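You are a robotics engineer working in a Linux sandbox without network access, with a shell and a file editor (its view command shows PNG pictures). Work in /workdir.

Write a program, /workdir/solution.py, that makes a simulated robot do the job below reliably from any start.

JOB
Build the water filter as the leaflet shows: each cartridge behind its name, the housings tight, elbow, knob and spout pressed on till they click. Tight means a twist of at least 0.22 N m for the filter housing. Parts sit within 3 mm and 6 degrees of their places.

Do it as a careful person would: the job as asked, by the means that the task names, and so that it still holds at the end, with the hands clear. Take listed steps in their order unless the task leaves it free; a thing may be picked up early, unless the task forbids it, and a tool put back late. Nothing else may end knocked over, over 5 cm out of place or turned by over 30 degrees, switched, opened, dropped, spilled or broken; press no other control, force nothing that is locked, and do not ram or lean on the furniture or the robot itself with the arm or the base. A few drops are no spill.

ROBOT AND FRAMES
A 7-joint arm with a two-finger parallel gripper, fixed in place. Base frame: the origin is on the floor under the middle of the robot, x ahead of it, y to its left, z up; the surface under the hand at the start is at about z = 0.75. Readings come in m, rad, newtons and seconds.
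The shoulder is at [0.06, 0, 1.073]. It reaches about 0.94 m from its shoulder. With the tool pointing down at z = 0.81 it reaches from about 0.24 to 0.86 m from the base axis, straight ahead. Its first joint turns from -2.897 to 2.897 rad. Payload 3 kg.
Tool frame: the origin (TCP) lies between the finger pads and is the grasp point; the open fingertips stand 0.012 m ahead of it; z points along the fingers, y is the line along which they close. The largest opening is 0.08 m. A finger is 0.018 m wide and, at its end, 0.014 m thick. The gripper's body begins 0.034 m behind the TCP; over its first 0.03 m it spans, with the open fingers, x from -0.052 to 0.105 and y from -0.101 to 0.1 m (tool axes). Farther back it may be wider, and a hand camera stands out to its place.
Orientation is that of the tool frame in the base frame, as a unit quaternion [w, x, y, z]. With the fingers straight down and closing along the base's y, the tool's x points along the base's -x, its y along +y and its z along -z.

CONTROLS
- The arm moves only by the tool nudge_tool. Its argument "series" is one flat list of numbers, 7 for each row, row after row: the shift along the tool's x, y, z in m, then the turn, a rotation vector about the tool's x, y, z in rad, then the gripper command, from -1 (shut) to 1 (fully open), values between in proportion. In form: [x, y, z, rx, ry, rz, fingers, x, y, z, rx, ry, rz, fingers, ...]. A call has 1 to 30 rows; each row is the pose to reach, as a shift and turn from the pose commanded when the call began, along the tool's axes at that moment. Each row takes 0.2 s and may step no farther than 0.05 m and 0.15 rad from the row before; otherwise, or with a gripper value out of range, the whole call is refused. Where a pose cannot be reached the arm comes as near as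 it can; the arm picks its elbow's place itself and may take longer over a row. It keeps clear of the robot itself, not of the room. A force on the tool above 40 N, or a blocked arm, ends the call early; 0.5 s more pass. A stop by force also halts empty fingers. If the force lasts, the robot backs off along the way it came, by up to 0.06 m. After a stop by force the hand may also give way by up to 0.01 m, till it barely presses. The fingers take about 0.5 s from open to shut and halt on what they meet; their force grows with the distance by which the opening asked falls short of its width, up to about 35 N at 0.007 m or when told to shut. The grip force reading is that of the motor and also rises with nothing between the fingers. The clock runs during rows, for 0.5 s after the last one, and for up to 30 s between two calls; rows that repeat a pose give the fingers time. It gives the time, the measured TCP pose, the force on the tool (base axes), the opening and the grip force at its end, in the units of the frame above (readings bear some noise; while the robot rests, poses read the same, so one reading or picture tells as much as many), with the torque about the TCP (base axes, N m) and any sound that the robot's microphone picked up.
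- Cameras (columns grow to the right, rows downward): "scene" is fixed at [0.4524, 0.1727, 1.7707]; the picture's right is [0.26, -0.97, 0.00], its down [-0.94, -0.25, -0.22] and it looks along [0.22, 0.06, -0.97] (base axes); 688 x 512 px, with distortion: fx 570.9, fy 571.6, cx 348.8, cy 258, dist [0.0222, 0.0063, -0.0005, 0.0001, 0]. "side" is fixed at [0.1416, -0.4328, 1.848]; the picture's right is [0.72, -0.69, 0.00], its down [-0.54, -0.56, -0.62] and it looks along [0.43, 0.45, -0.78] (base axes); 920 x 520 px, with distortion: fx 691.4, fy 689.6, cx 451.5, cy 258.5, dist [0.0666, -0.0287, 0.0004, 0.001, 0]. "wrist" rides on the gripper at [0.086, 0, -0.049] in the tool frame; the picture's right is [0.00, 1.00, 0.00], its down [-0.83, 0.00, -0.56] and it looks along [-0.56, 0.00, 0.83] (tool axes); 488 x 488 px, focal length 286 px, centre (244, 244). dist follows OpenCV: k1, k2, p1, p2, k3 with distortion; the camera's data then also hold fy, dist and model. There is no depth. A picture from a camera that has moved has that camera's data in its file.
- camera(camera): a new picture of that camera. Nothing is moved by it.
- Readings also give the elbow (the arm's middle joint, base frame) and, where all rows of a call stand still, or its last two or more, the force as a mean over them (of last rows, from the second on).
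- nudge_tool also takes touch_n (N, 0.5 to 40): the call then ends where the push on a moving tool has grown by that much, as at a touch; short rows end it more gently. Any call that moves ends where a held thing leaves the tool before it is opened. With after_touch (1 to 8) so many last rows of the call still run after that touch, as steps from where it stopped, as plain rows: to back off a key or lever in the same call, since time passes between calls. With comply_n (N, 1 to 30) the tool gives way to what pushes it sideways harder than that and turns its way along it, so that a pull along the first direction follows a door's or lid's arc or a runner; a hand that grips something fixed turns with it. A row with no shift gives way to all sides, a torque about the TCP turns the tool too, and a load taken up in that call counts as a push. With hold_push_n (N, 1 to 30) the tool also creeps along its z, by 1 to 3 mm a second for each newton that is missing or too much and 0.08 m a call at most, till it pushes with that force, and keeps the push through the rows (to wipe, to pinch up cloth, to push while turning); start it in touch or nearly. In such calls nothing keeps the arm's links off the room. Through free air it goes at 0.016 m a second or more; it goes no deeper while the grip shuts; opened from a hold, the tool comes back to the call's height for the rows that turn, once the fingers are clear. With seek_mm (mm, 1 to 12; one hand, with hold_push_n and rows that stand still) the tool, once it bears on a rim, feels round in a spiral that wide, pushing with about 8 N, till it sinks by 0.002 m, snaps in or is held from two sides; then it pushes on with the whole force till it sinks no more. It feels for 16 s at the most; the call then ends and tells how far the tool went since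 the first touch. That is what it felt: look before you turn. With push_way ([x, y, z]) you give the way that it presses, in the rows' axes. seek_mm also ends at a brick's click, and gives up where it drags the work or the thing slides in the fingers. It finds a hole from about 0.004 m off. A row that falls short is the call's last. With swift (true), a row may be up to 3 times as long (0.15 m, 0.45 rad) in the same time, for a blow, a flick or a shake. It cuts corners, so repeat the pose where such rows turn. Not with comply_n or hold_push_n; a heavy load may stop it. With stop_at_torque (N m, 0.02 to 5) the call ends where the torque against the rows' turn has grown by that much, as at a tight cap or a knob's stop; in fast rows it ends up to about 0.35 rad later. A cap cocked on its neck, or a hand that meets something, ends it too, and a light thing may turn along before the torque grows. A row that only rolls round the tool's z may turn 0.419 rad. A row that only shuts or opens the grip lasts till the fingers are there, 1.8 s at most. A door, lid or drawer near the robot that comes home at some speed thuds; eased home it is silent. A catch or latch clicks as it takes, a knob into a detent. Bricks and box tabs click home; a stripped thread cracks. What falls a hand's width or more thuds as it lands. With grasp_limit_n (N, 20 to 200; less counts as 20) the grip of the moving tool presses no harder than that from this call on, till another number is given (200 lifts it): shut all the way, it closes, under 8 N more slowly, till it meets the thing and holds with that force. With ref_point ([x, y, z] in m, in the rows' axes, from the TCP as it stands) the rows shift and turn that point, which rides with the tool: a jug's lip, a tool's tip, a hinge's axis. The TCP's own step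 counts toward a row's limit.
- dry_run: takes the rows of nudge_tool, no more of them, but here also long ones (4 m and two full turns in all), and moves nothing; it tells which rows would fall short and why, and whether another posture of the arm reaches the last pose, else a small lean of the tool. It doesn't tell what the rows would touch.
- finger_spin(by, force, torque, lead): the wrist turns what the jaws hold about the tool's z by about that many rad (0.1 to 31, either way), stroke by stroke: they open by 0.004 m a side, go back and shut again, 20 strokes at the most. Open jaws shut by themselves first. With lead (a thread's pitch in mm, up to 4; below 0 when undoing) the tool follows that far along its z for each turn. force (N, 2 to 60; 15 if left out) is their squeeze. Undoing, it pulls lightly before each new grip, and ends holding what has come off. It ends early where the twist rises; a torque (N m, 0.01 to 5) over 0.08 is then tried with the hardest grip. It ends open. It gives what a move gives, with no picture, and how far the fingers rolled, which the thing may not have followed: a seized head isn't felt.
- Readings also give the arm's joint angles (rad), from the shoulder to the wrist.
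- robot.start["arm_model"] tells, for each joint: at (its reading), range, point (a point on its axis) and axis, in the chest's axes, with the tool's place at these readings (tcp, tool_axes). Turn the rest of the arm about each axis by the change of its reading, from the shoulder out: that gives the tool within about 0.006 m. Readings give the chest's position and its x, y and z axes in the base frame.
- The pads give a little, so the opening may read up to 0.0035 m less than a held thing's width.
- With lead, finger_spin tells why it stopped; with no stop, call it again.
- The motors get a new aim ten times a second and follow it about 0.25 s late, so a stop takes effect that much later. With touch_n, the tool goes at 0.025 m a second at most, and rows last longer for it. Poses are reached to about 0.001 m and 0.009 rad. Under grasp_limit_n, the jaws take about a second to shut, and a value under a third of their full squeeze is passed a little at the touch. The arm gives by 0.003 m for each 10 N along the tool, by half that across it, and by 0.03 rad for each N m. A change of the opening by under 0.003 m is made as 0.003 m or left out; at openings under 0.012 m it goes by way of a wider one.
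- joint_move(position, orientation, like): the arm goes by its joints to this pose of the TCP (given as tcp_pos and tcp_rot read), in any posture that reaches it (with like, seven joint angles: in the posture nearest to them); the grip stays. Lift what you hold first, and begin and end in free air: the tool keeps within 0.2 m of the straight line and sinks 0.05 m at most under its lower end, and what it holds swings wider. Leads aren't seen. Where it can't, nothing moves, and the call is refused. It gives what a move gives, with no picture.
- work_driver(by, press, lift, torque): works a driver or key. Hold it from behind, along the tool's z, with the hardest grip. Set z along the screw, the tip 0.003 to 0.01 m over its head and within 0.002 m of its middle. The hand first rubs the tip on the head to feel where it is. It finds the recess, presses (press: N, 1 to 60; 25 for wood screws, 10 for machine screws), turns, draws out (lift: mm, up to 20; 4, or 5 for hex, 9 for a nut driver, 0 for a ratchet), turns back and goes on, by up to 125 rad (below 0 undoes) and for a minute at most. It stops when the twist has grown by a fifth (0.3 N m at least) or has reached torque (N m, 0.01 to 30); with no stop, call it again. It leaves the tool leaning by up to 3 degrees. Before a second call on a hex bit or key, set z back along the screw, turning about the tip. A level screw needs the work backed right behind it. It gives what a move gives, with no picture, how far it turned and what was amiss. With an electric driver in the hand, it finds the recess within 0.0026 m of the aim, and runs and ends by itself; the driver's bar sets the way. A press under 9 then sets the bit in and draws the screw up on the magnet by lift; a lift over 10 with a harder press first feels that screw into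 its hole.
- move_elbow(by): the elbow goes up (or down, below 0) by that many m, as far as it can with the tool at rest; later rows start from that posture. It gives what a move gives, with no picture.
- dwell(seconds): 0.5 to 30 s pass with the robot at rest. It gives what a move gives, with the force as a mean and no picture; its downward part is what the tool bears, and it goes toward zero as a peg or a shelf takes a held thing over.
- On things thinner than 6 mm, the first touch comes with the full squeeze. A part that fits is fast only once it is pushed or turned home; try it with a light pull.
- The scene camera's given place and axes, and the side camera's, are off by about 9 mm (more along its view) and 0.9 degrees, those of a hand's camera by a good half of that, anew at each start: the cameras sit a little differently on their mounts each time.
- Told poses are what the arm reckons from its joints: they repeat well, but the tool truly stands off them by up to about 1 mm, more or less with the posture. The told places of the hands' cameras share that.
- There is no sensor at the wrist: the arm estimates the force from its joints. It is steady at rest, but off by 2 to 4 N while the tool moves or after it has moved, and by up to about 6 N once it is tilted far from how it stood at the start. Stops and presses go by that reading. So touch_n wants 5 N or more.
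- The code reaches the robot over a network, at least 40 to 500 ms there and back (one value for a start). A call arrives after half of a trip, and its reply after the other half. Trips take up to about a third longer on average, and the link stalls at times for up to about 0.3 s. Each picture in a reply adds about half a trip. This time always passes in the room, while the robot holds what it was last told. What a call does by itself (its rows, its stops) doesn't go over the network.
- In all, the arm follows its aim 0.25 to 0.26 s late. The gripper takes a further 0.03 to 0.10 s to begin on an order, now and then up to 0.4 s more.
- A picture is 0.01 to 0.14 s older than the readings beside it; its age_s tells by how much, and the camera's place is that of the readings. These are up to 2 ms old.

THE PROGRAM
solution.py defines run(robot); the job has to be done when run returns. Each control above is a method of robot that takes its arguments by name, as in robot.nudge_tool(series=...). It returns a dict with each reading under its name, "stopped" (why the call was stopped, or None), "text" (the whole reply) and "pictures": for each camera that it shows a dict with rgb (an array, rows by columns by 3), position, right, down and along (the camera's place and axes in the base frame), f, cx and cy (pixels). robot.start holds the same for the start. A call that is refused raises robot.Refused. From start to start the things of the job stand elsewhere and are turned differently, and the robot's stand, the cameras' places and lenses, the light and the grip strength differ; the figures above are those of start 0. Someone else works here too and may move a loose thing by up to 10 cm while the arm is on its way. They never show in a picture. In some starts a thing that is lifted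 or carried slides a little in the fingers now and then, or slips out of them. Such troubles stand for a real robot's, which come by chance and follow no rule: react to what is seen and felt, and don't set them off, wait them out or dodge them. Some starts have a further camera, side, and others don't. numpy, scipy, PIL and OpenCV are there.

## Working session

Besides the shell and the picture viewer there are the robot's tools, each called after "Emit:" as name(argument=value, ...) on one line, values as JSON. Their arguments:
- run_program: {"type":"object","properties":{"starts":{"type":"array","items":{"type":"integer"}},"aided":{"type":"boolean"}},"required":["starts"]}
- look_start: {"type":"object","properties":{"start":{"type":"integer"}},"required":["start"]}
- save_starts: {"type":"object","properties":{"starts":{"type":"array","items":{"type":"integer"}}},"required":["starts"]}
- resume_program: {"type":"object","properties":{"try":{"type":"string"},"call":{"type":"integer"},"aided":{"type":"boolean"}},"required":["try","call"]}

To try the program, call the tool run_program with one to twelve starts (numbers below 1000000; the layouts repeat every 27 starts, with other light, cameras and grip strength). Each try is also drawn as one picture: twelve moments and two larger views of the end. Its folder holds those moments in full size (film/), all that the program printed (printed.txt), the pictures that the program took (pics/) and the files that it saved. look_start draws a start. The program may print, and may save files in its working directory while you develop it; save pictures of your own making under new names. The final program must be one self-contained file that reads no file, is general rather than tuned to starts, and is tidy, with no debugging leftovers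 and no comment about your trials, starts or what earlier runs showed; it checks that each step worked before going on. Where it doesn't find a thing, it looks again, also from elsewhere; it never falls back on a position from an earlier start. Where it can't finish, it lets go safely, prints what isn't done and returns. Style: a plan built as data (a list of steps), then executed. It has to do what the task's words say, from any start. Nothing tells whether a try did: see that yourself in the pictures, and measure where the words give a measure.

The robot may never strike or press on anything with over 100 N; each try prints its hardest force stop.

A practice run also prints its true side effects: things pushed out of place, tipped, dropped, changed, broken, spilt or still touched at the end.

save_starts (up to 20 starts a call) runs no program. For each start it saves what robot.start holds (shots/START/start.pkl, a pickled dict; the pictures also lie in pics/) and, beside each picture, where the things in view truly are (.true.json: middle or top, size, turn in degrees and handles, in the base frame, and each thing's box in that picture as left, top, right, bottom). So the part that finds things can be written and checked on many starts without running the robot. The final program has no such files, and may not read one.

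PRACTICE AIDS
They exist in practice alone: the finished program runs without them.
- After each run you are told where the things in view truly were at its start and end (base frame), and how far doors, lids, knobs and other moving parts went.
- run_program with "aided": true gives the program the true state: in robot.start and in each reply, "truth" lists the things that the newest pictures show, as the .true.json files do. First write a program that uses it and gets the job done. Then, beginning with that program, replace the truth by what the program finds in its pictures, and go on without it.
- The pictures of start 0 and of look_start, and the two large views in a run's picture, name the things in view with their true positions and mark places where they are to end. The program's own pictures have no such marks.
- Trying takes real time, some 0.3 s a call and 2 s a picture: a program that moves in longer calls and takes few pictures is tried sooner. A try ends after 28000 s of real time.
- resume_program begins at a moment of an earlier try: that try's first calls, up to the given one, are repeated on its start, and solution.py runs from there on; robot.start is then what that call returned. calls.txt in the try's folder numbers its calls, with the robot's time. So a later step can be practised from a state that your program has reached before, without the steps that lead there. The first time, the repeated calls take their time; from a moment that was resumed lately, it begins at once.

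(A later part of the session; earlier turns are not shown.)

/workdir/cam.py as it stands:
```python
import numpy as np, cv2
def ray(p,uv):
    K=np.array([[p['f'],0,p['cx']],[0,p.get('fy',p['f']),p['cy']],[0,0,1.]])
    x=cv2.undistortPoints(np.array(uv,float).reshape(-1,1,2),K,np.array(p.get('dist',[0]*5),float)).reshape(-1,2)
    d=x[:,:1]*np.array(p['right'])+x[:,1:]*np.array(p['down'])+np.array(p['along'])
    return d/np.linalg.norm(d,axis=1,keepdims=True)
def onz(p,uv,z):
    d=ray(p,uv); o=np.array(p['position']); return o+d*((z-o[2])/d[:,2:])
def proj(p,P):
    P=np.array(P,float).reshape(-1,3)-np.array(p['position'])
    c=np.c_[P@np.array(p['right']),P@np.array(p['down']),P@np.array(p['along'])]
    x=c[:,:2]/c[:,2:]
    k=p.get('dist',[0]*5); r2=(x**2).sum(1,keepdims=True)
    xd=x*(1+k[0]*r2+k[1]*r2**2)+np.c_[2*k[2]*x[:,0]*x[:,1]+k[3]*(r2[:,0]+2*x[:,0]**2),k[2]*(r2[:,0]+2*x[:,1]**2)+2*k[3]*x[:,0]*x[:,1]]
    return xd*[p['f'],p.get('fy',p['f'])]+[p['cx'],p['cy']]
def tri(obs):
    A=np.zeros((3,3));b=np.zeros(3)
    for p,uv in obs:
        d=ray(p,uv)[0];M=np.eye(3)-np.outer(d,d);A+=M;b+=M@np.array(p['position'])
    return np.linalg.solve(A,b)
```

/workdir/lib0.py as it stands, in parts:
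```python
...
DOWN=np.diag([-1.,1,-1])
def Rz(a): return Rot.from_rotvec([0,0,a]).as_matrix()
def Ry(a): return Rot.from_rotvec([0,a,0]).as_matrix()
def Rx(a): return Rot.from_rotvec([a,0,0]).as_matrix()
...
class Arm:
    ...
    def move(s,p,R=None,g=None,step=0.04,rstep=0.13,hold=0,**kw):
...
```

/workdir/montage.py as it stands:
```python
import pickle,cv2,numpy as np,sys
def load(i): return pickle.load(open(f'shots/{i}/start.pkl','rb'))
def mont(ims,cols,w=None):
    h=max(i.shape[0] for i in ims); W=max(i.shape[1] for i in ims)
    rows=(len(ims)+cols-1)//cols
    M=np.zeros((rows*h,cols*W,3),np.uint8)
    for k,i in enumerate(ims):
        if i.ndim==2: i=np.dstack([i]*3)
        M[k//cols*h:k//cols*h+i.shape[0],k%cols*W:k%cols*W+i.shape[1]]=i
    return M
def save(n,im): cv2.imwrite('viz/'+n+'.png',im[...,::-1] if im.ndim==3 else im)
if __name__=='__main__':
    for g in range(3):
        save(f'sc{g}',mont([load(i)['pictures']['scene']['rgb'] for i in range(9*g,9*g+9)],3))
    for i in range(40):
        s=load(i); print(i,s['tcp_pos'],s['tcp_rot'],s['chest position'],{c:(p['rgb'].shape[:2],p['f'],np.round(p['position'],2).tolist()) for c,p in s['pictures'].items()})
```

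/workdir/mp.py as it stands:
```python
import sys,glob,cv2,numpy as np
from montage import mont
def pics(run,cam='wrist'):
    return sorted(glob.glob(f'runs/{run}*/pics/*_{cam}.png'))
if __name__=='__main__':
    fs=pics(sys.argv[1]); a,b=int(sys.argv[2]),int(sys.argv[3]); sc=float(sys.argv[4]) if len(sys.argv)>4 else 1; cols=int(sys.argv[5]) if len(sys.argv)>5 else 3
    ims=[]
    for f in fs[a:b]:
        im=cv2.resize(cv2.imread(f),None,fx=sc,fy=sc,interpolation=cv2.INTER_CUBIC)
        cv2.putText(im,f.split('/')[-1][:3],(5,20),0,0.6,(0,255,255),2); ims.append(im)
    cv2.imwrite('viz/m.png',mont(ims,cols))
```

View /workdir/viz/m.png

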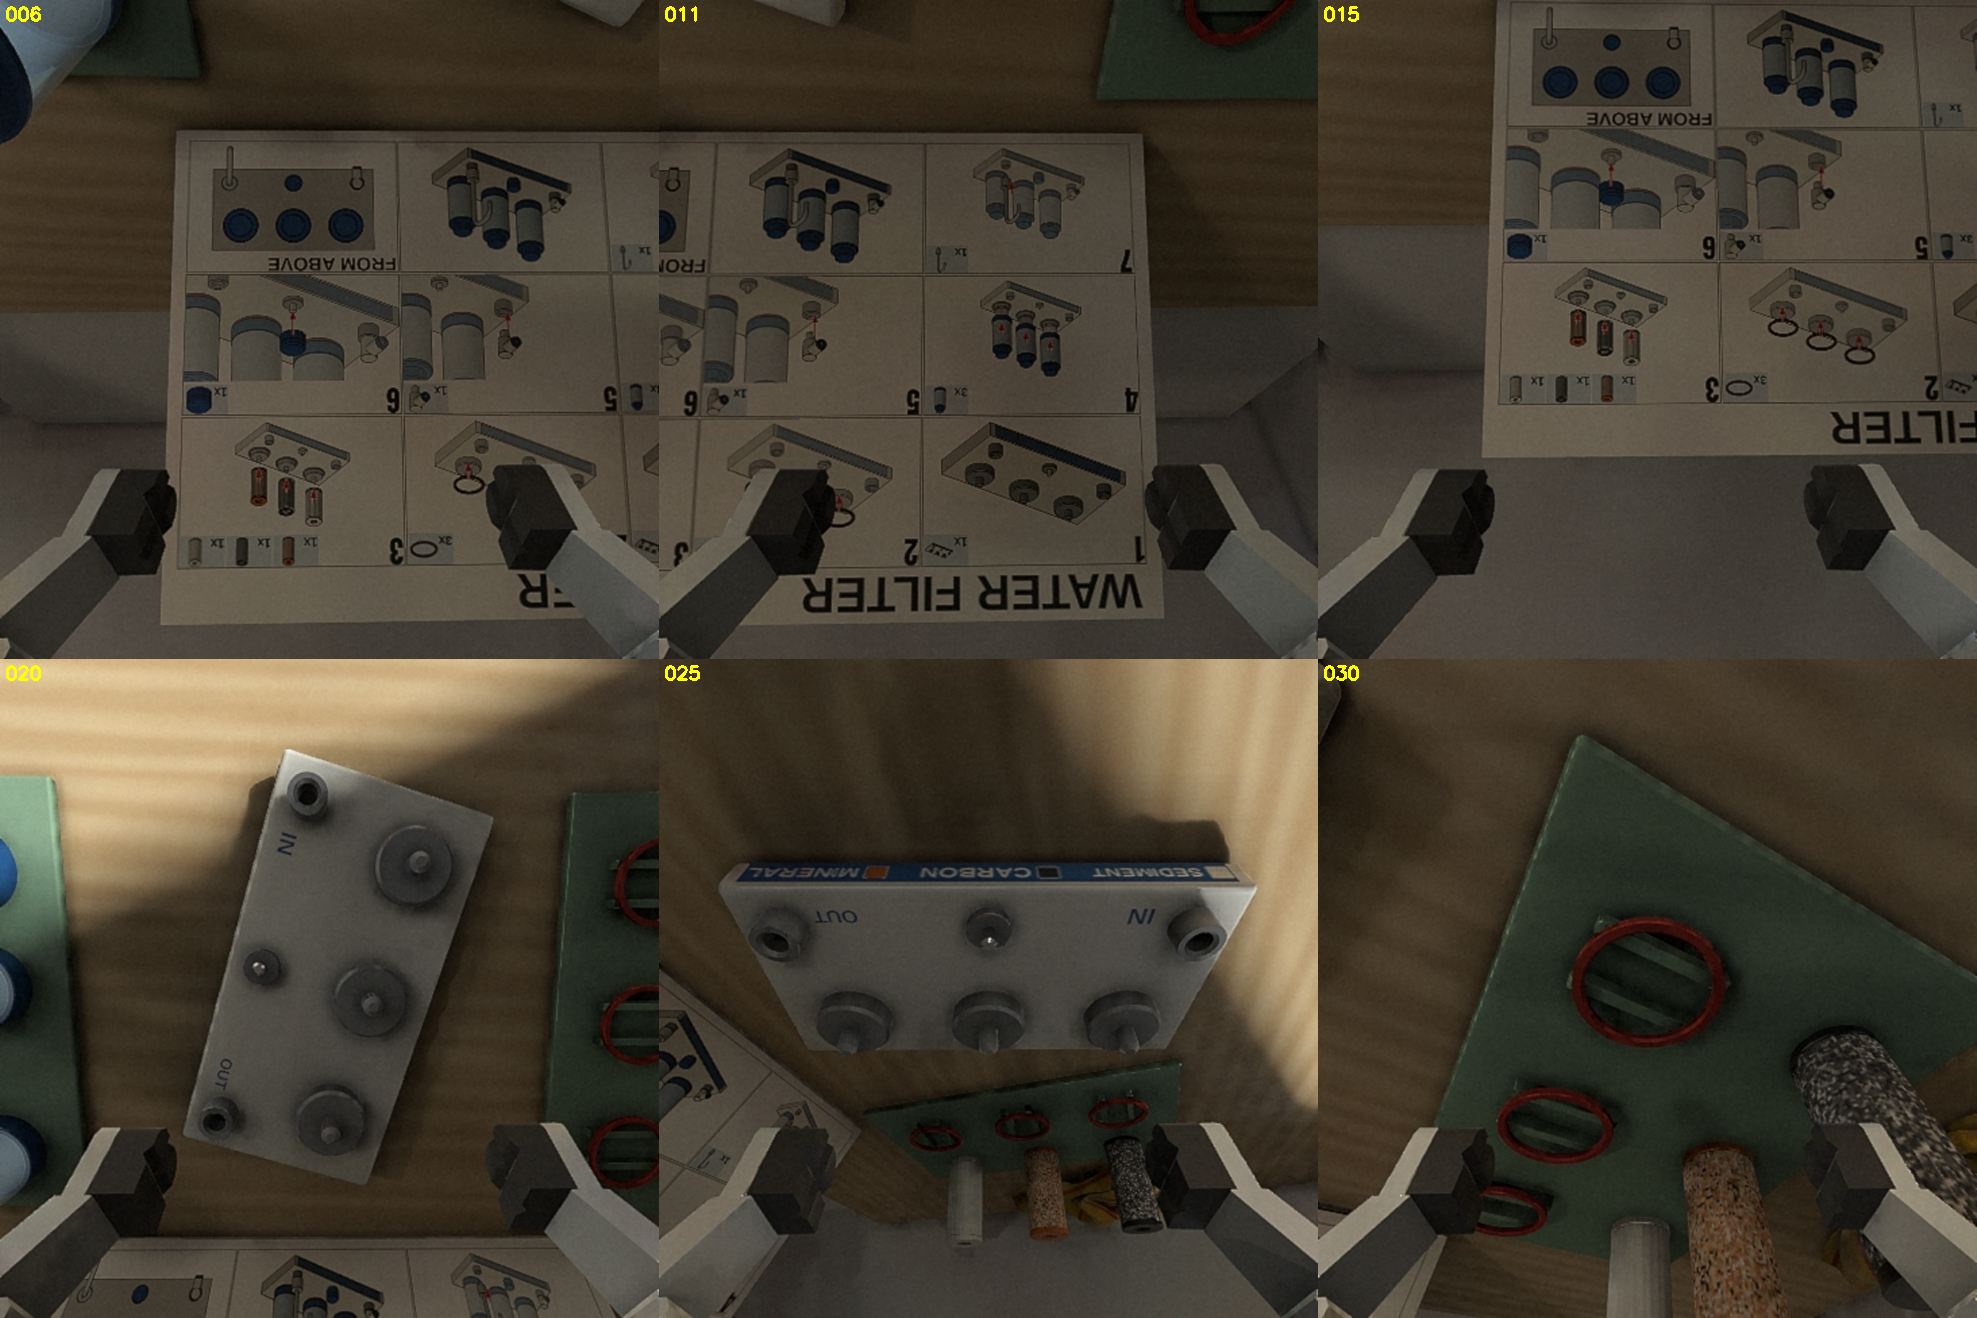

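```bash
cd /workdir; python3 mp.py 004 7 16 1.35
```

```text
(no output)
```

View /workdir/viz/m.png

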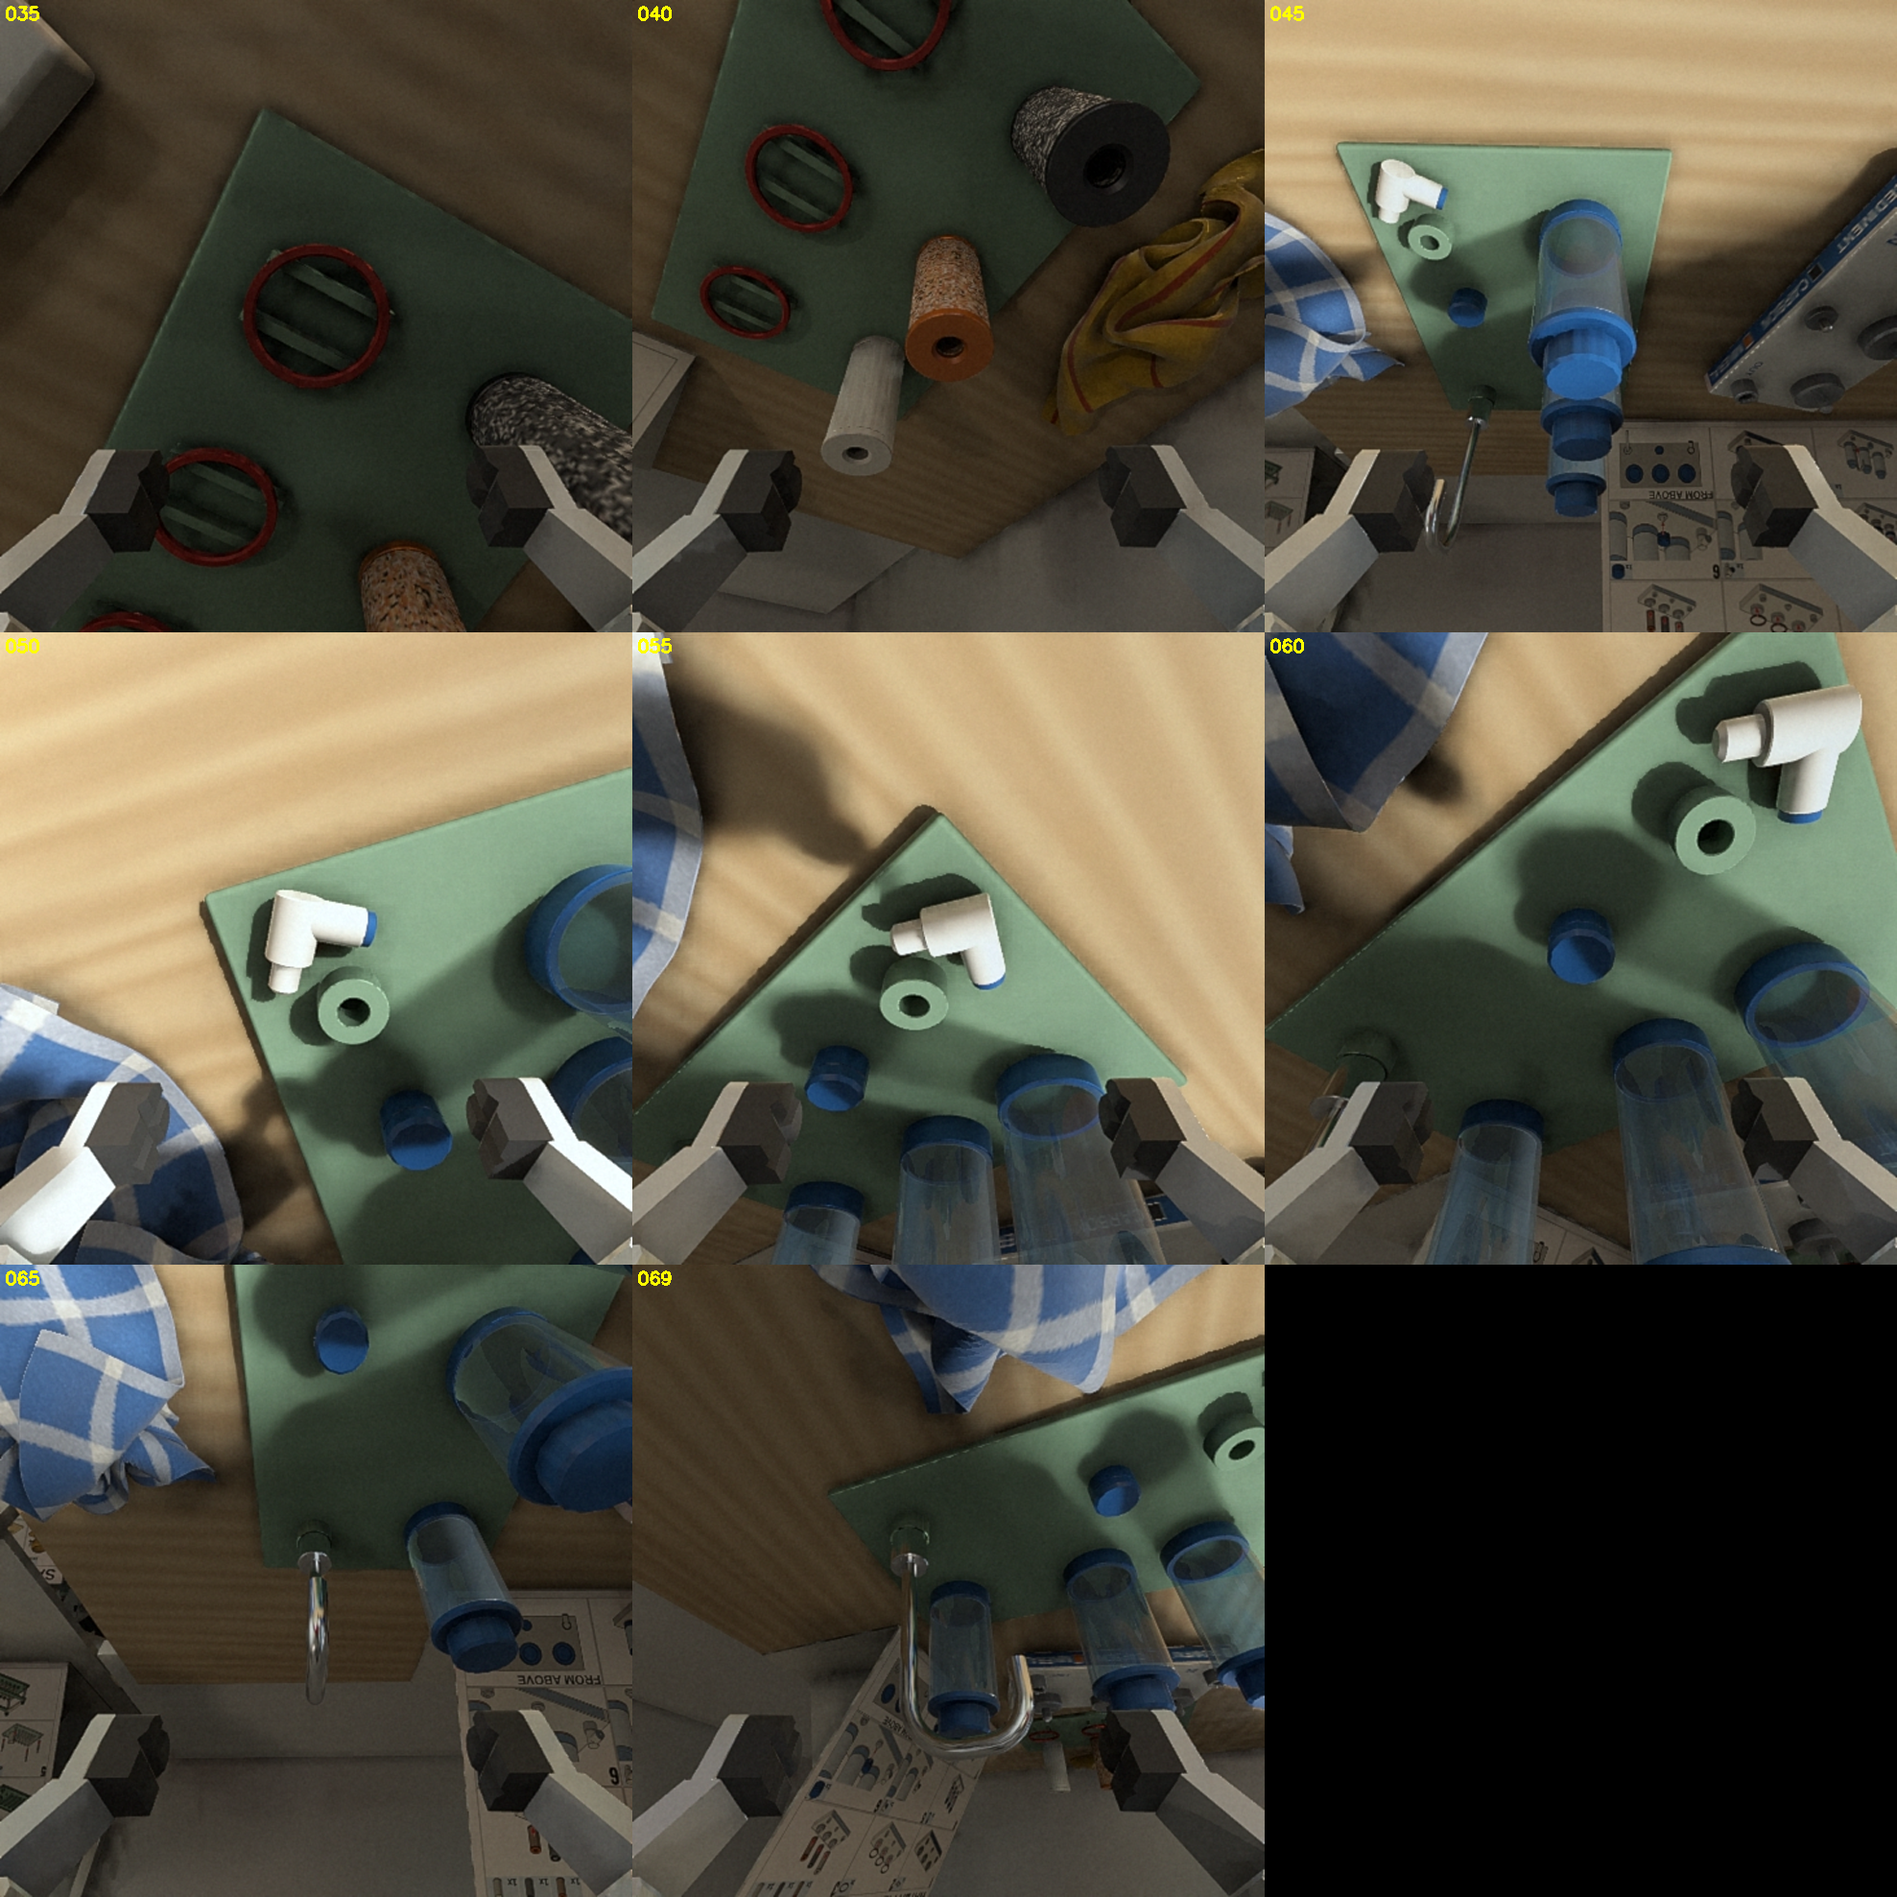

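View /workdir/runs/004_start0/film.png

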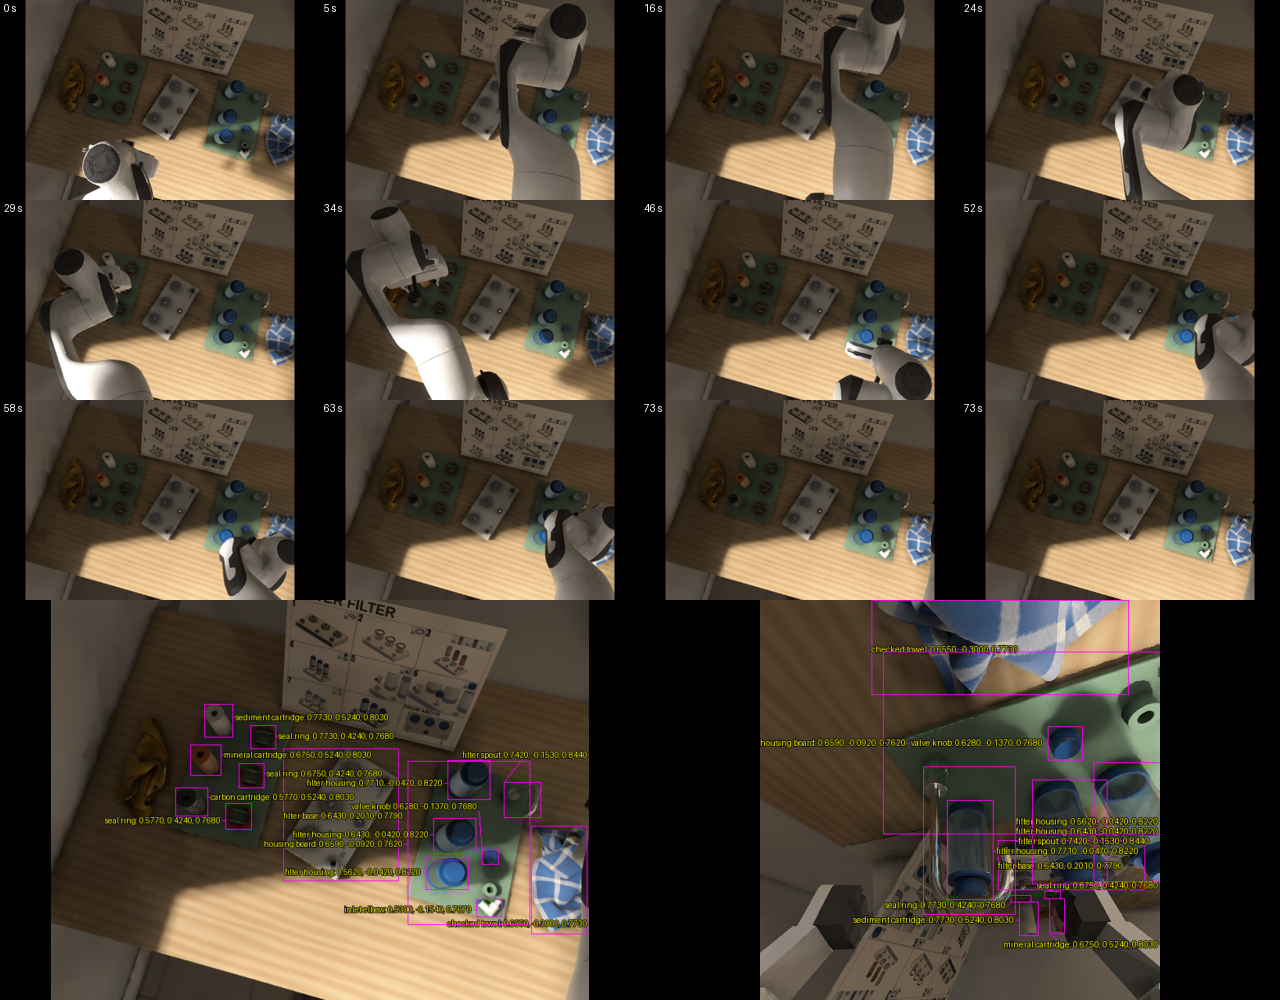

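```bash
cd /workdir; cat >> cam.py <<'E'
import json,glob
def loadpic(run,n,cam='wrist'):
    f=glob.glob(f'runs/{run}*/pics/{n:03d}_{cam}.png')[0]
    p=json.load(open(f[:-3]+'json'))
    for k in ('position','right','down','along'): p[k]=np.array(p[k])
    p['rgb']=cv2.imread(f)[...,::-1].copy(); return p
def ortho(p,z,c,half,res=0.00025,yaw=0,gain=None):
    n=int(2*half/res); g=(np.arange(n)+0.5)*res-half
    X,Y=np.meshgrid(g,-g)
    ca,sa=np.cos(yaw),np.sin(yaw)
    P=np.c_[c[0]+ca*X.ravel()-sa*Y.ravel(),c[1]+sa*X.ravel()+ca*Y.ravel(),np.full(n*n,z)]
    uv=(proj(p,P)-0.5).astype(np.float32).reshape(n,n,2)
    return cv2.remap(p['rgb'],uv[...,0],uv[...,1],cv2.INTER_CUBIC)
def bright(im,g=0.6):
    x=im/255.; x=x/np.percentile(x,99.5); return (np.clip(x,0,1)**g*255).astype(np.uint8)
E
python3 - <<'E'
from cam import *; from montage import *
p=loadpic('004',20); q=loadpic('004',25)
a=cv2.resize(bright(p['rgb'][50:400,120:380],1),None,fx=3.5,fy=3.5,interpolation=cv2.INTER_CUBIC)
b=cv2.resize(bright(q['rgb'][140:310,30:460],0.8),None,fx=4,fy=4,interpolation=cv2.INTER_CUBIC)
save('a',a); save('b',b)
E
```

```text
(no output)
```

View /workdir/viz/a.png

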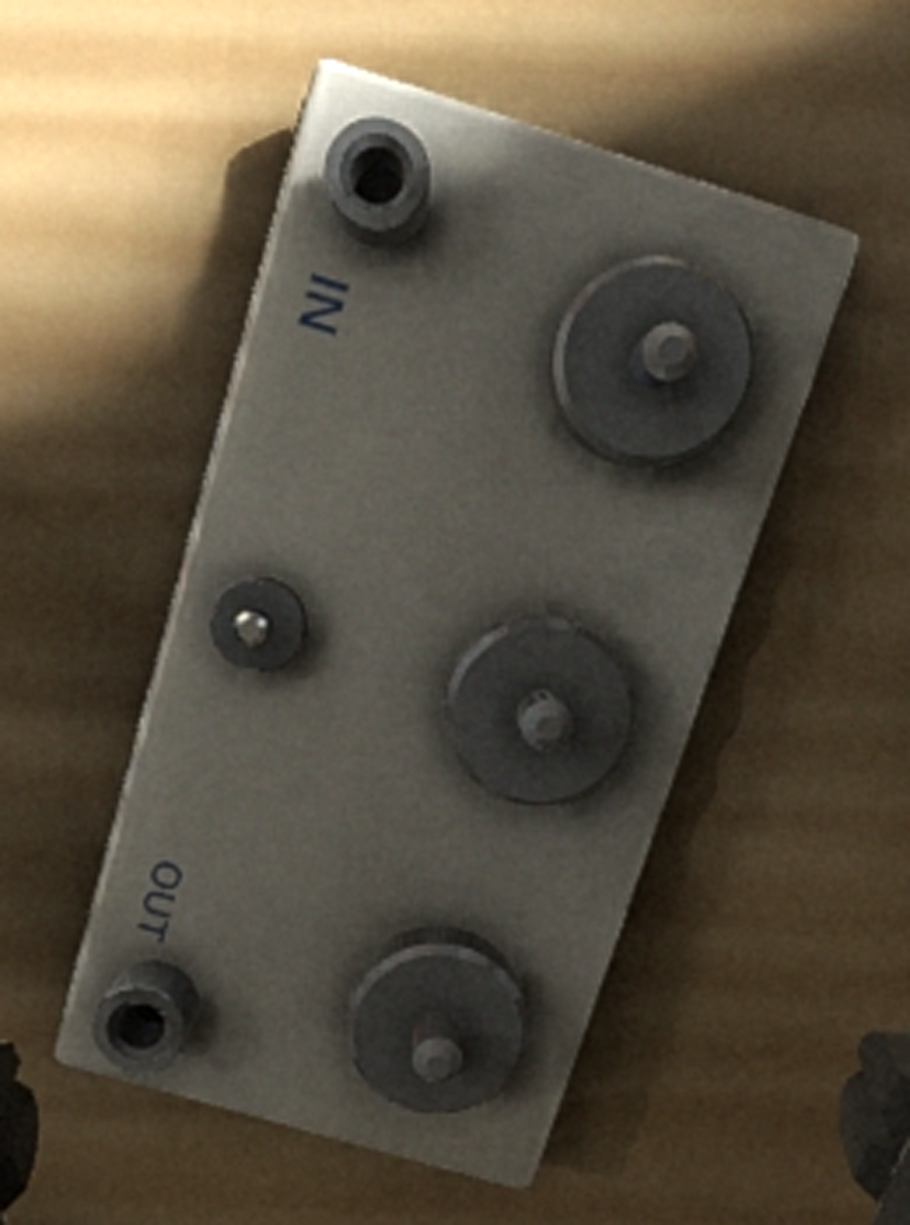

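View /workdir/viz/b.png

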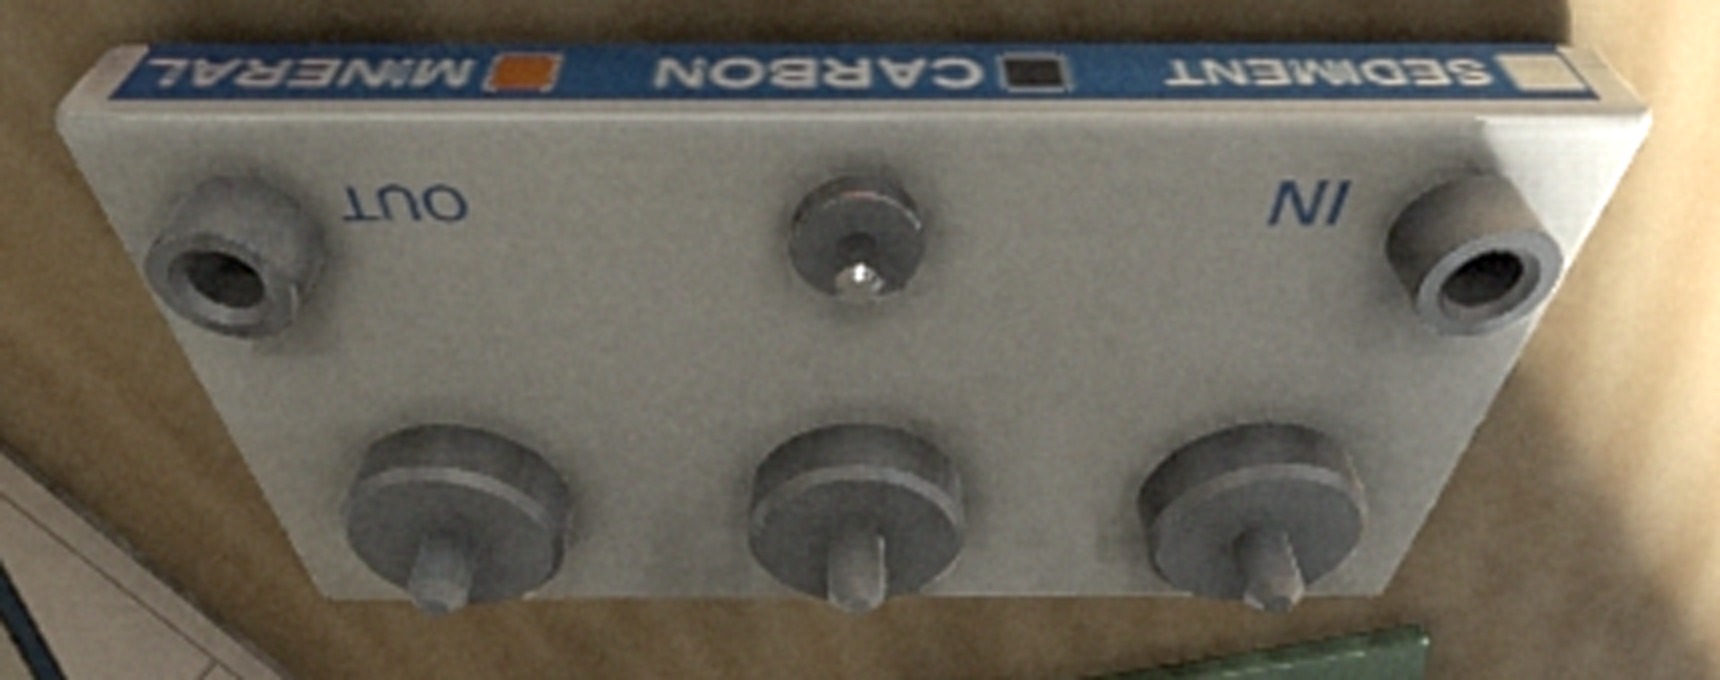

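```bash
cd /workdir; python3 - <<'E'
from cam import *; from lib0 import *
from scipy.optimize import least_squares
p=loadpic('004',20); q=loadpic('004',25)
A=lambda x,y:(120+x/3.5,50+y/3.5); B=lambda x,y:(30+x/4,140+y/4)
pts={'cIN':(A(320,57),B(1654,112)),'cOUT':(A(54,1058),B(54,112)),'bIN':(A(860,237),B(1383,596)),'bOUT':(A(528,1190),B(330,599)),
'sockIN':(A(377,172),B(1487,281)),'sockOUT':(A(137,1026),B(220,282)),'boss0':(A(655,361),B(1257,533)),'boss1':(A(541,713),B(856,535)),'boss2':(A(437,1034),B(450,537)),
'sp0':(A(672,350),B(1275,600)),'sp1':(A(544,724),B(857,600)),'sp2':(A(437,1060),B(437,602)),'valve':(A(258,625),B(856,245)),'stem':(A(250,628),B(857,285))}
def corr(p,x):
    R=np.c_[p['right'],p['down'],p['along']]; o=dict(p); o['position']=p['position']+R@x[:3]; R=R@Rot.from_rotvec(x[3:6]).as_matrix()
    o['right'],o['down'],o['along']=R.T; return o
names=list(pts)
X0=np.array([tri([(p,pts[n][0]),(q,pts[n][1])]) for n in names])
Rb=Rz(np.radians(-17)); c=np.array([0.643,0.201,0.75])
for n,x in zip(names,X0): print(n,np.round(Rb.T@(x-c)*1000,1))
def f(x):
    X=x[6:].reshape(-1,3); a,b=corr(p,x),corr(q,x)
    r=[(proj(a,X)-[pts[n][0] for n in names]).ravel(),(proj(b,X)-[pts[n][1] for n in names]).ravel(),x[:3]/0.005,x[3:6]/0.01]
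    L=(X-c)@Rb
    r.append((L[:4,:2]-[[-.135,-.07],[.135,-.07],[-.135,.07],[.135,.07]]).ravel()/0.0007)
    r.append((L[9:12,2]-0.058)/0.0005); r.append((L[:4,2]-L[:4,2].mean())/0.0003)
    return np.concatenate(r)
s=least_squares(f,np.r_[np.zeros(6),X0.ravel()]); print(s.x[:6],s.cost)
for n,x in zip(names,s.x[6:].reshape(-1,3)): print(n,np.round(Rb.T@(x-c)*1000,1))
E
```

```text
cIN [-134.6  -70.7   27.1]
cOUT [133.9 -70.4  27.7]
bIN [-134.4   67.7   26.8]
bOUT [132.5  67.2  28.6]
sockIN [-108.9  -47.8   43.8]
sockOUT [108.  -48.1  45. ]
boss0 [-89.1  27.   39.1]
boss1 [-0.2 27.  39.8]
boss2 [89.2 27.1 40.5]
sp0 [-88.5  27.1  57. ]
sp1 [-0.4 25.7 58.2]
sp2 [87.  26.3 58.3]
valve [  0.  -47.6  33.8]
stem [ -0.2 -47.7  45.1]
[ 0.00012929 -0.00086639 -0.00102391 -0.00453161  0.00163154  0.00264292] 3.157162182319513
cIN [-135.4  -70.2   26.7]
cOUT [134.9 -70.2  26.7]
bIN [-135.2   69.5   26.7]
bOUT [134.8  69.7  26.7]
sockIN [-109.7  -47.3   43.6]
sockOUT [108.6 -48.1  44.5]
boss0 [-89.6  27.7  39.4]
boss1 [-0.3 27.7 39.9]
boss2 [89.6 27.7 40.4]
sp0 [-88.9  27.5  57.9]
sp1 [-0.6 26.4 58. ]
sp2 [87.5 27.  58. ]
valve [ -0.3 -47.3  33.4]
stem [ -0.5 -47.4  44.7]
```

```bash
cd /workdir; python3 - <<'E'
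from montage import *
for i in (1,3,5): 
    p=load(i)['pictures']['side']; print(i,p['position'],p['along'],p['right'],p['f'])
E
cat lib0.py > solution.py; cat >> solution.py <<'E'
def run(robot):
    a=Arm(robot)
    s=robot.start['pictures']['side']
    t=s['position']+s['along']*0.5
    print(t)
    az=np.arctan2(s['along'][1],s['along'][0])
    t=t+[0,0,-0.03]
    a.move([0.45,0.0,1.1])
    for yaw,pitch in ((az-np.pi/2,0),(az,0.0),(az+np.pi/2,0),(az-np.pi,0.0)):
        if yaw<-2.3: continue
        r=a.move(t,Rz(yaw)@Ry(-pitch)@DOWN); print(r['text'])
        robot.camera(camera='side')
    # fingers pointing away sideways / toward the camera
    r=a.move(t,Rz(az-np.pi/2)@Ry(-1.2)@DOWN); print(r['text']); robot.camera(camera='side')
    r=a.move(t,Rz(az-np.pi/2)@Rx(-0.7)@DOWN); print(r['text']); robot.camera(camera='side')
    r=a.move(t,Rz(az-np.pi)@Ry(-0.7)@DOWN); print(r['text']); robot.camera(camera='side')
    r=a.move(t,Rz(az-np.pi)@Ry(-1.6)@DOWN); print(r['text']); robot.camera(camera='side')
    r=a.move([0.45,0,1.0],DOWN)
    for g in (1,0.5,0,-0.5,-1):
        r=a.move(a.p,g=g,hold=2); print(r['gripper_width'],r['finger_force']); robot.camera(camera='wrist')
    print(robot.dry_run(series=[-0.5,0,0,0,0,0,1])['text'])
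    print(robot.dry_run(series=[-0.2,0,0,0,0,0,1]))
E
```

```text
1 [ 0.2908 -0.5132  1.3742] [ 0.432   0.6705 -0.6032] [ 0.8406 -0.5416  0.    ] 526.1
3 [ 0.2179 -0.448   1.4126] [ 0.4861  0.5922 -0.6426] [ 0.773  -0.6345  0.    ] 521.7
5 [ 0.5631 -0.2916  1.3689] [-0.0595  0.8248 -0.5623] [0.9974 0.072  0.    ] 652.9
```

Emit:
run_program(starts=[1], aided=true)

```text
start 1: the program ran to its end; ended at 50 s after 30 calls; force stops 0; side effects: none; picture: runs/005_start1/film.png
truly, at the start (base frame, m): filter base middle [0.642, 0.096, 0.779], turned -32.0 degrees; seal ring middle [0.575, 0.315, 0.768], turned 92.0 degrees; sediment cartridge middle [0.785, 0.418, 0.803], turned 155.0 degrees; seal ring middle [0.673, 0.318, 0.768], turned 92.0 degrees; carbon cartridge middle [0.572, 0.415, 0.803], turned 92.0 degrees; seal ring middle [0.771, 0.321, 0.768], turned 92.0 degrees; mineral cartridge middle [0.689, 0.423, 0.803], turned 6.0 degrees; filter housing middle [0.574, -0.128, 0.822], turned -171.0 degrees; filter housing middle [0.658, -0.118, 0.822], turned 91.0 degrees; filter housing middle [0.763, -0.135, 0.822], turned 34.0 degrees; inlet elbow middle [0.549, -0.225, 0.78], turned -89.0 degrees; valve knob middle [0.648, -0.224, 0.768], turned 91.0 degrees; filter spout middle [0.744, -0.223, 0.844], turned -89.0 degrees; cartridge board middle [0.671, 0.366, 0.758], turned -88.0 degrees
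truly, at the end (base frame, m): filter base middle [0.642, 0.096, 0.779], turned -32.0 degrees; seal ring middle [0.575, 0.315, 0.768], turned 92.0 degrees; sediment cartridge middle [0.785, 0.418, 0.803], turned 155.0 degrees; seal ring middle [0.673, 0.318, 0.768], turned 92.0 degrees; carbon cartridge middle [0.572, 0.415, 0.803], turned 92.0 degrees; seal ring middle [0.771, 0.321, 0.768], turned 92.0 degrees; mineral cartridge middle [0.689, 0.423, 0.803], turned 6.0 degrees; filter housing middle [0.574, -0.128, 0.822], turned -171.0 degrees; filter housing middle [0.658, -0.118, 0.822], turned 91.0 degrees; filter housing middle [0.763, -0.135, 0.822], turned 34.0 degrees; inlet elbow middle [0.549, -0.225, 0.78], turned -89.0 degrees; valve knob middle [0.648, -0.224, 0.768], turned 91.0 degrees; filter spout middle [0.744, -0.223, 0.844], turned -89.0 degrees; housing board middle [0.659, -0.166, 0.762], turned -89.0 degrees; checked towel middle [0.654, -0.4, 0.773], its own corners [[0.659, -0.394, 0.751], [0.725, -0.328, 0.756], [0.62, -0.394, 0.78], [0.523, -0.378, 0.751]], 20% lying open; filter leaflet middle [0.945, 0.097, 0.883], turned -90.0 degrees
 'truth': [{'name': 'filter base', 'centre': [0.642, 0.096, 0.779], 'size': [0.27, 0.14, 0.058], 'yaw': -32.0, 'tilt': 0, 'foot_top_z': [0.75, 0.808]}, {'name': 'seal ring', 'centre': [0.575, 0.315, 0.768], 'size': [0.058, 0.058, 0.004], 'yaw': 92.0, 'tilt': 0, 'foot_top_z': [0.766, 0.77]}, {'name': 'sediment cartridge', 'centre': [0.785, 0.418, 0.803], 'size': [0.042, 0.042, 0.09], 'yaw': 155.0, 'tilt': 0, 'foot_top_z': [0.758, 0.848]}, {'name': 'seal ring', 'centre': [0.673, 0.318, 0.768], 'size': [0.058, 0.058, 0.004], 'yaw': 92.0, 'tilt': 0, 'foot_top_z': [0.766, 0.77]}, {'name': 'carbon cartridge', 'centre':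 [0.572, 0.415, 0.803], 'size': [0.042, 0.042, 0.09], 'yaw': 92.0, 'tilt': 0, 'foot_top_z': [0.758, 0.848]}, {'name': 'seal ring', 'centre': [0.771, 0.321, 0.768], 'size': [0.058, 0.058, 0.004], 'yaw': 92.0, 'tilt': 0, 'foot_top_z': [0.766, 0.77]}, {'name': 'mineral cartridge', 'centre': [0.689, 0.423, 0.803], 'size': [0.042, 0.042, 0.09], 'yaw': 6.0, 'tilt': 0, 'foot_top_z': [0.758, 0.848]}, {'name': 'filter housing', 'centre': [0.574, -0.128, 0.822], 'size': [0.059, 0.058, 0.128], 'yaw': -171.0, 'tilt': 0, 'foot_top_z': [0.758, 0.886]}, {'name': 'filter housing', 'centre': [0.658, -0.118, 0.822], 'size': [0.059, 0.058, 0.128], 'yaw': 91.0, 'tilt': 0, 'foot_top_z': [0.758, 0.886]}, {'name': 'filter housing', 'centre': [0.763, -0.135, 0.822], 'size': [0.059, 0.058, 0.128], 'yaw': 34.0, 'tilt': 0, 'foot_top_z': [0.758, 0.886]}, {'name': 'inlet elbow', 'centre': [0.549, -0.225, 0.78], 'size': [0.019, 0.04, 0.04], 'yaw': -89.0, 'tilt': 0, 'foot_top_z': [0.76, 0.8]}, {'name': 'valve knob', 'centre': [0.648, -0.224, 0.768], 'size': [0.03, 0.03, 0.02], 'yaw': 91.0, 'tilt': 0, 'foot_top_z': [0.758, 0.778]}, {'name': 'filter spout', 'centre': [0.744, -0.223, 0.844], 'size': [0.026, 0.079, 0.17], 'yaw': -89.0, 'tilt': 3, 'foot_top_z': [0.757, 0.932]}, {'name': 'housing board', 'centre': [0.659, -0.166, 0.762], 'size': [0.21, 0.32, 0.024], 'yaw': -89.0, 'tilt': 0, 'foot_top_z': [0.75, 0.774]}, {'name': 'checked towel', 'centre': [0.654, -0.4, 0.773], 'corners': [[0.504, -0.386, 0.766], [0.548, -0.438, 0.776], [0.723, -0.443, 0.76], [0.725, -0.328, 0.756]], 'top_z': 0.83, 'own_corners': [[0.659, -0.394, 0.751], [0.725, -0.328, 0.756], [0.62, -0.394, 0.78], [0.523, -0.378, 0.751]], 'lies_open': 0.2}, {'name': 'filter leaflet', 'centre': [0.945, 0.097, 0.883], 'size': [0.42, 0.193, 0.265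], 'yaw': -90.0, 'tilt': 0, 'foot_top_z': [0.75, 1.015]}], 'pictures': {}}
```

```bash
cd /workdir; cut -c1-300 runs/005_start1/printed.txt | grep -v -e chest -e elbow: -e time -e torque -e finger_f -e gripper_w -e wrist_f; python3 - <<'E'
from mp import *
fs=pics('005','side')[1:]; print(fs)
cv2.imwrite('viz/m.png',mont([cv2.resize(cv2.imread(f)[20:420,260:660],None,fx=1.6,fy=1.6,interpolation=cv2.INTER_CUBIC) for f in fs],3))
E
```

```text
[ 0.5068  -0.17795  1.0726 ]
tcp_pos: [0.5068, -0.1787, 1.0425]
tcp_rot: [-0.004, 0.283, 0.959, 0.0]
joint angles: [-0.005, -0.173, -0.365, 2.33, -0.073, 0.981, 0.25]
joints allow a turn about the tool's z of: [1.745, -4.538]
tcp_pos: [0.5075, -0.1777, 1.0421]
tcp_rot: [0.001, -0.482, 0.876, 0.001]
joint angles: [0.115, -0.183, -0.48, 2.332, -0.099, 0.976, -1.306]
joints allow a turn about the tool's z of: [3.316, -2.967]
tcp_pos: [0.5077, -0.1779, 1.0426]
tcp_rot: [0.0, 0.96, -0.281, -0.002]
joint angles: [0.314, -0.208, -0.672, 2.328, -0.152, 0.986, -2.834]
joints allow a turn about the tool's z of: [4.887, -1.396]
tcp_pos: [0.5073, -0.1778, 1.0432]
tcp_rot: [0.0, 0.877, 0.481, 0.0]
joint angles: [1.377, -1.524, -1.173, 2.211, -1.288, 1.857, -3.646]
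joints allow a turn about the tool's z of: [6.283, 0.0]
tcp_pos: [0.5065, -0.1773, 1.0432]
tcp_rot: [0.022, 0.866, 0.5, -0.007]
joint angles: [1.477, -1.724, -1.087, 2.224, -1.442, 2.061, -3.648]
out of reach, approached as far as the arm can: row 1 (row 1: joint 2, 7 at its end (1 is at the shoulder); short by 0.001 m and 0.052 rad)
joints allow a turn about the tool's z of: [5.76, 0.0]
tcp_pos: [0.5062, -0.1763, 1.0435]
tcp_rot: [0.017, 0.866, 0.5, -0.006]
joint angles: [1.478, -1.724, -1.087, 2.222, -1.435, 2.061, -3.646]
out of reach, approached as far as the arm can: row 1 (row 1: joint 2, 7 at its end (1 is at the shoulder); short by 0.001 m and 0.105 rad)
joints allow a turn about the tool's z of: [6.283, 0.0]
tcp_pos: [0.5069, -0.1756, 1.0427]
tcp_rot: [0.015, 0.966, -0.26, 0.009]
joint angles: [1.295, -1.316, -1.227, 2.243, -1.19, 1.677, -2.157]
joints allow a turn about the tool's z of: [4.712, -1.571]
tcp_pos: [0.5063, -0.1764, 1.0437]
tcp_rot: [-0.098, 0.874, -0.241, -0.41]
joint angles: [1.738, -1.253, -1.531, 1.552, -0.6, 2.251, -2.19]
joints allow a turn about the tool's z of: [4.887, -1.745]
0.08 0.1
0.06 0.1
0.04 0.0
0.02 0.1
0.0 32.5
would fall short: row 1 (row 1: joint 7 at its end (1 is at the shoulder); short by 0.495 m and 0.0 rad; another posture of the arm reaches the last pose)
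{'stopped': None, 'text': 'would fall short: row 1 (row 1: joint 7 at its end (1 is at the shoulder); short by 0.195 m and 0.0 rad; another posture of the arm reaches the last pose)', 'would fall short': 'row 1 (row 1: joint 7 at its end (1 is at the shoulder); short by 0.195 m and 0.0 rad; another 
['runs/005_start1/pics/003_side.png', 'runs/005_start1/pics/006_side.png', 'runs/005_start1/pics/008_side.png', 'runs/005_start1/pics/011_side.png', 'runs/005_start1/pics/013_side.png', 'runs/005_start1/pics/015_side.png', 'runs/005_start1/pics/018_side.png', 'runs/005_start1/pics/021_side.png']
```

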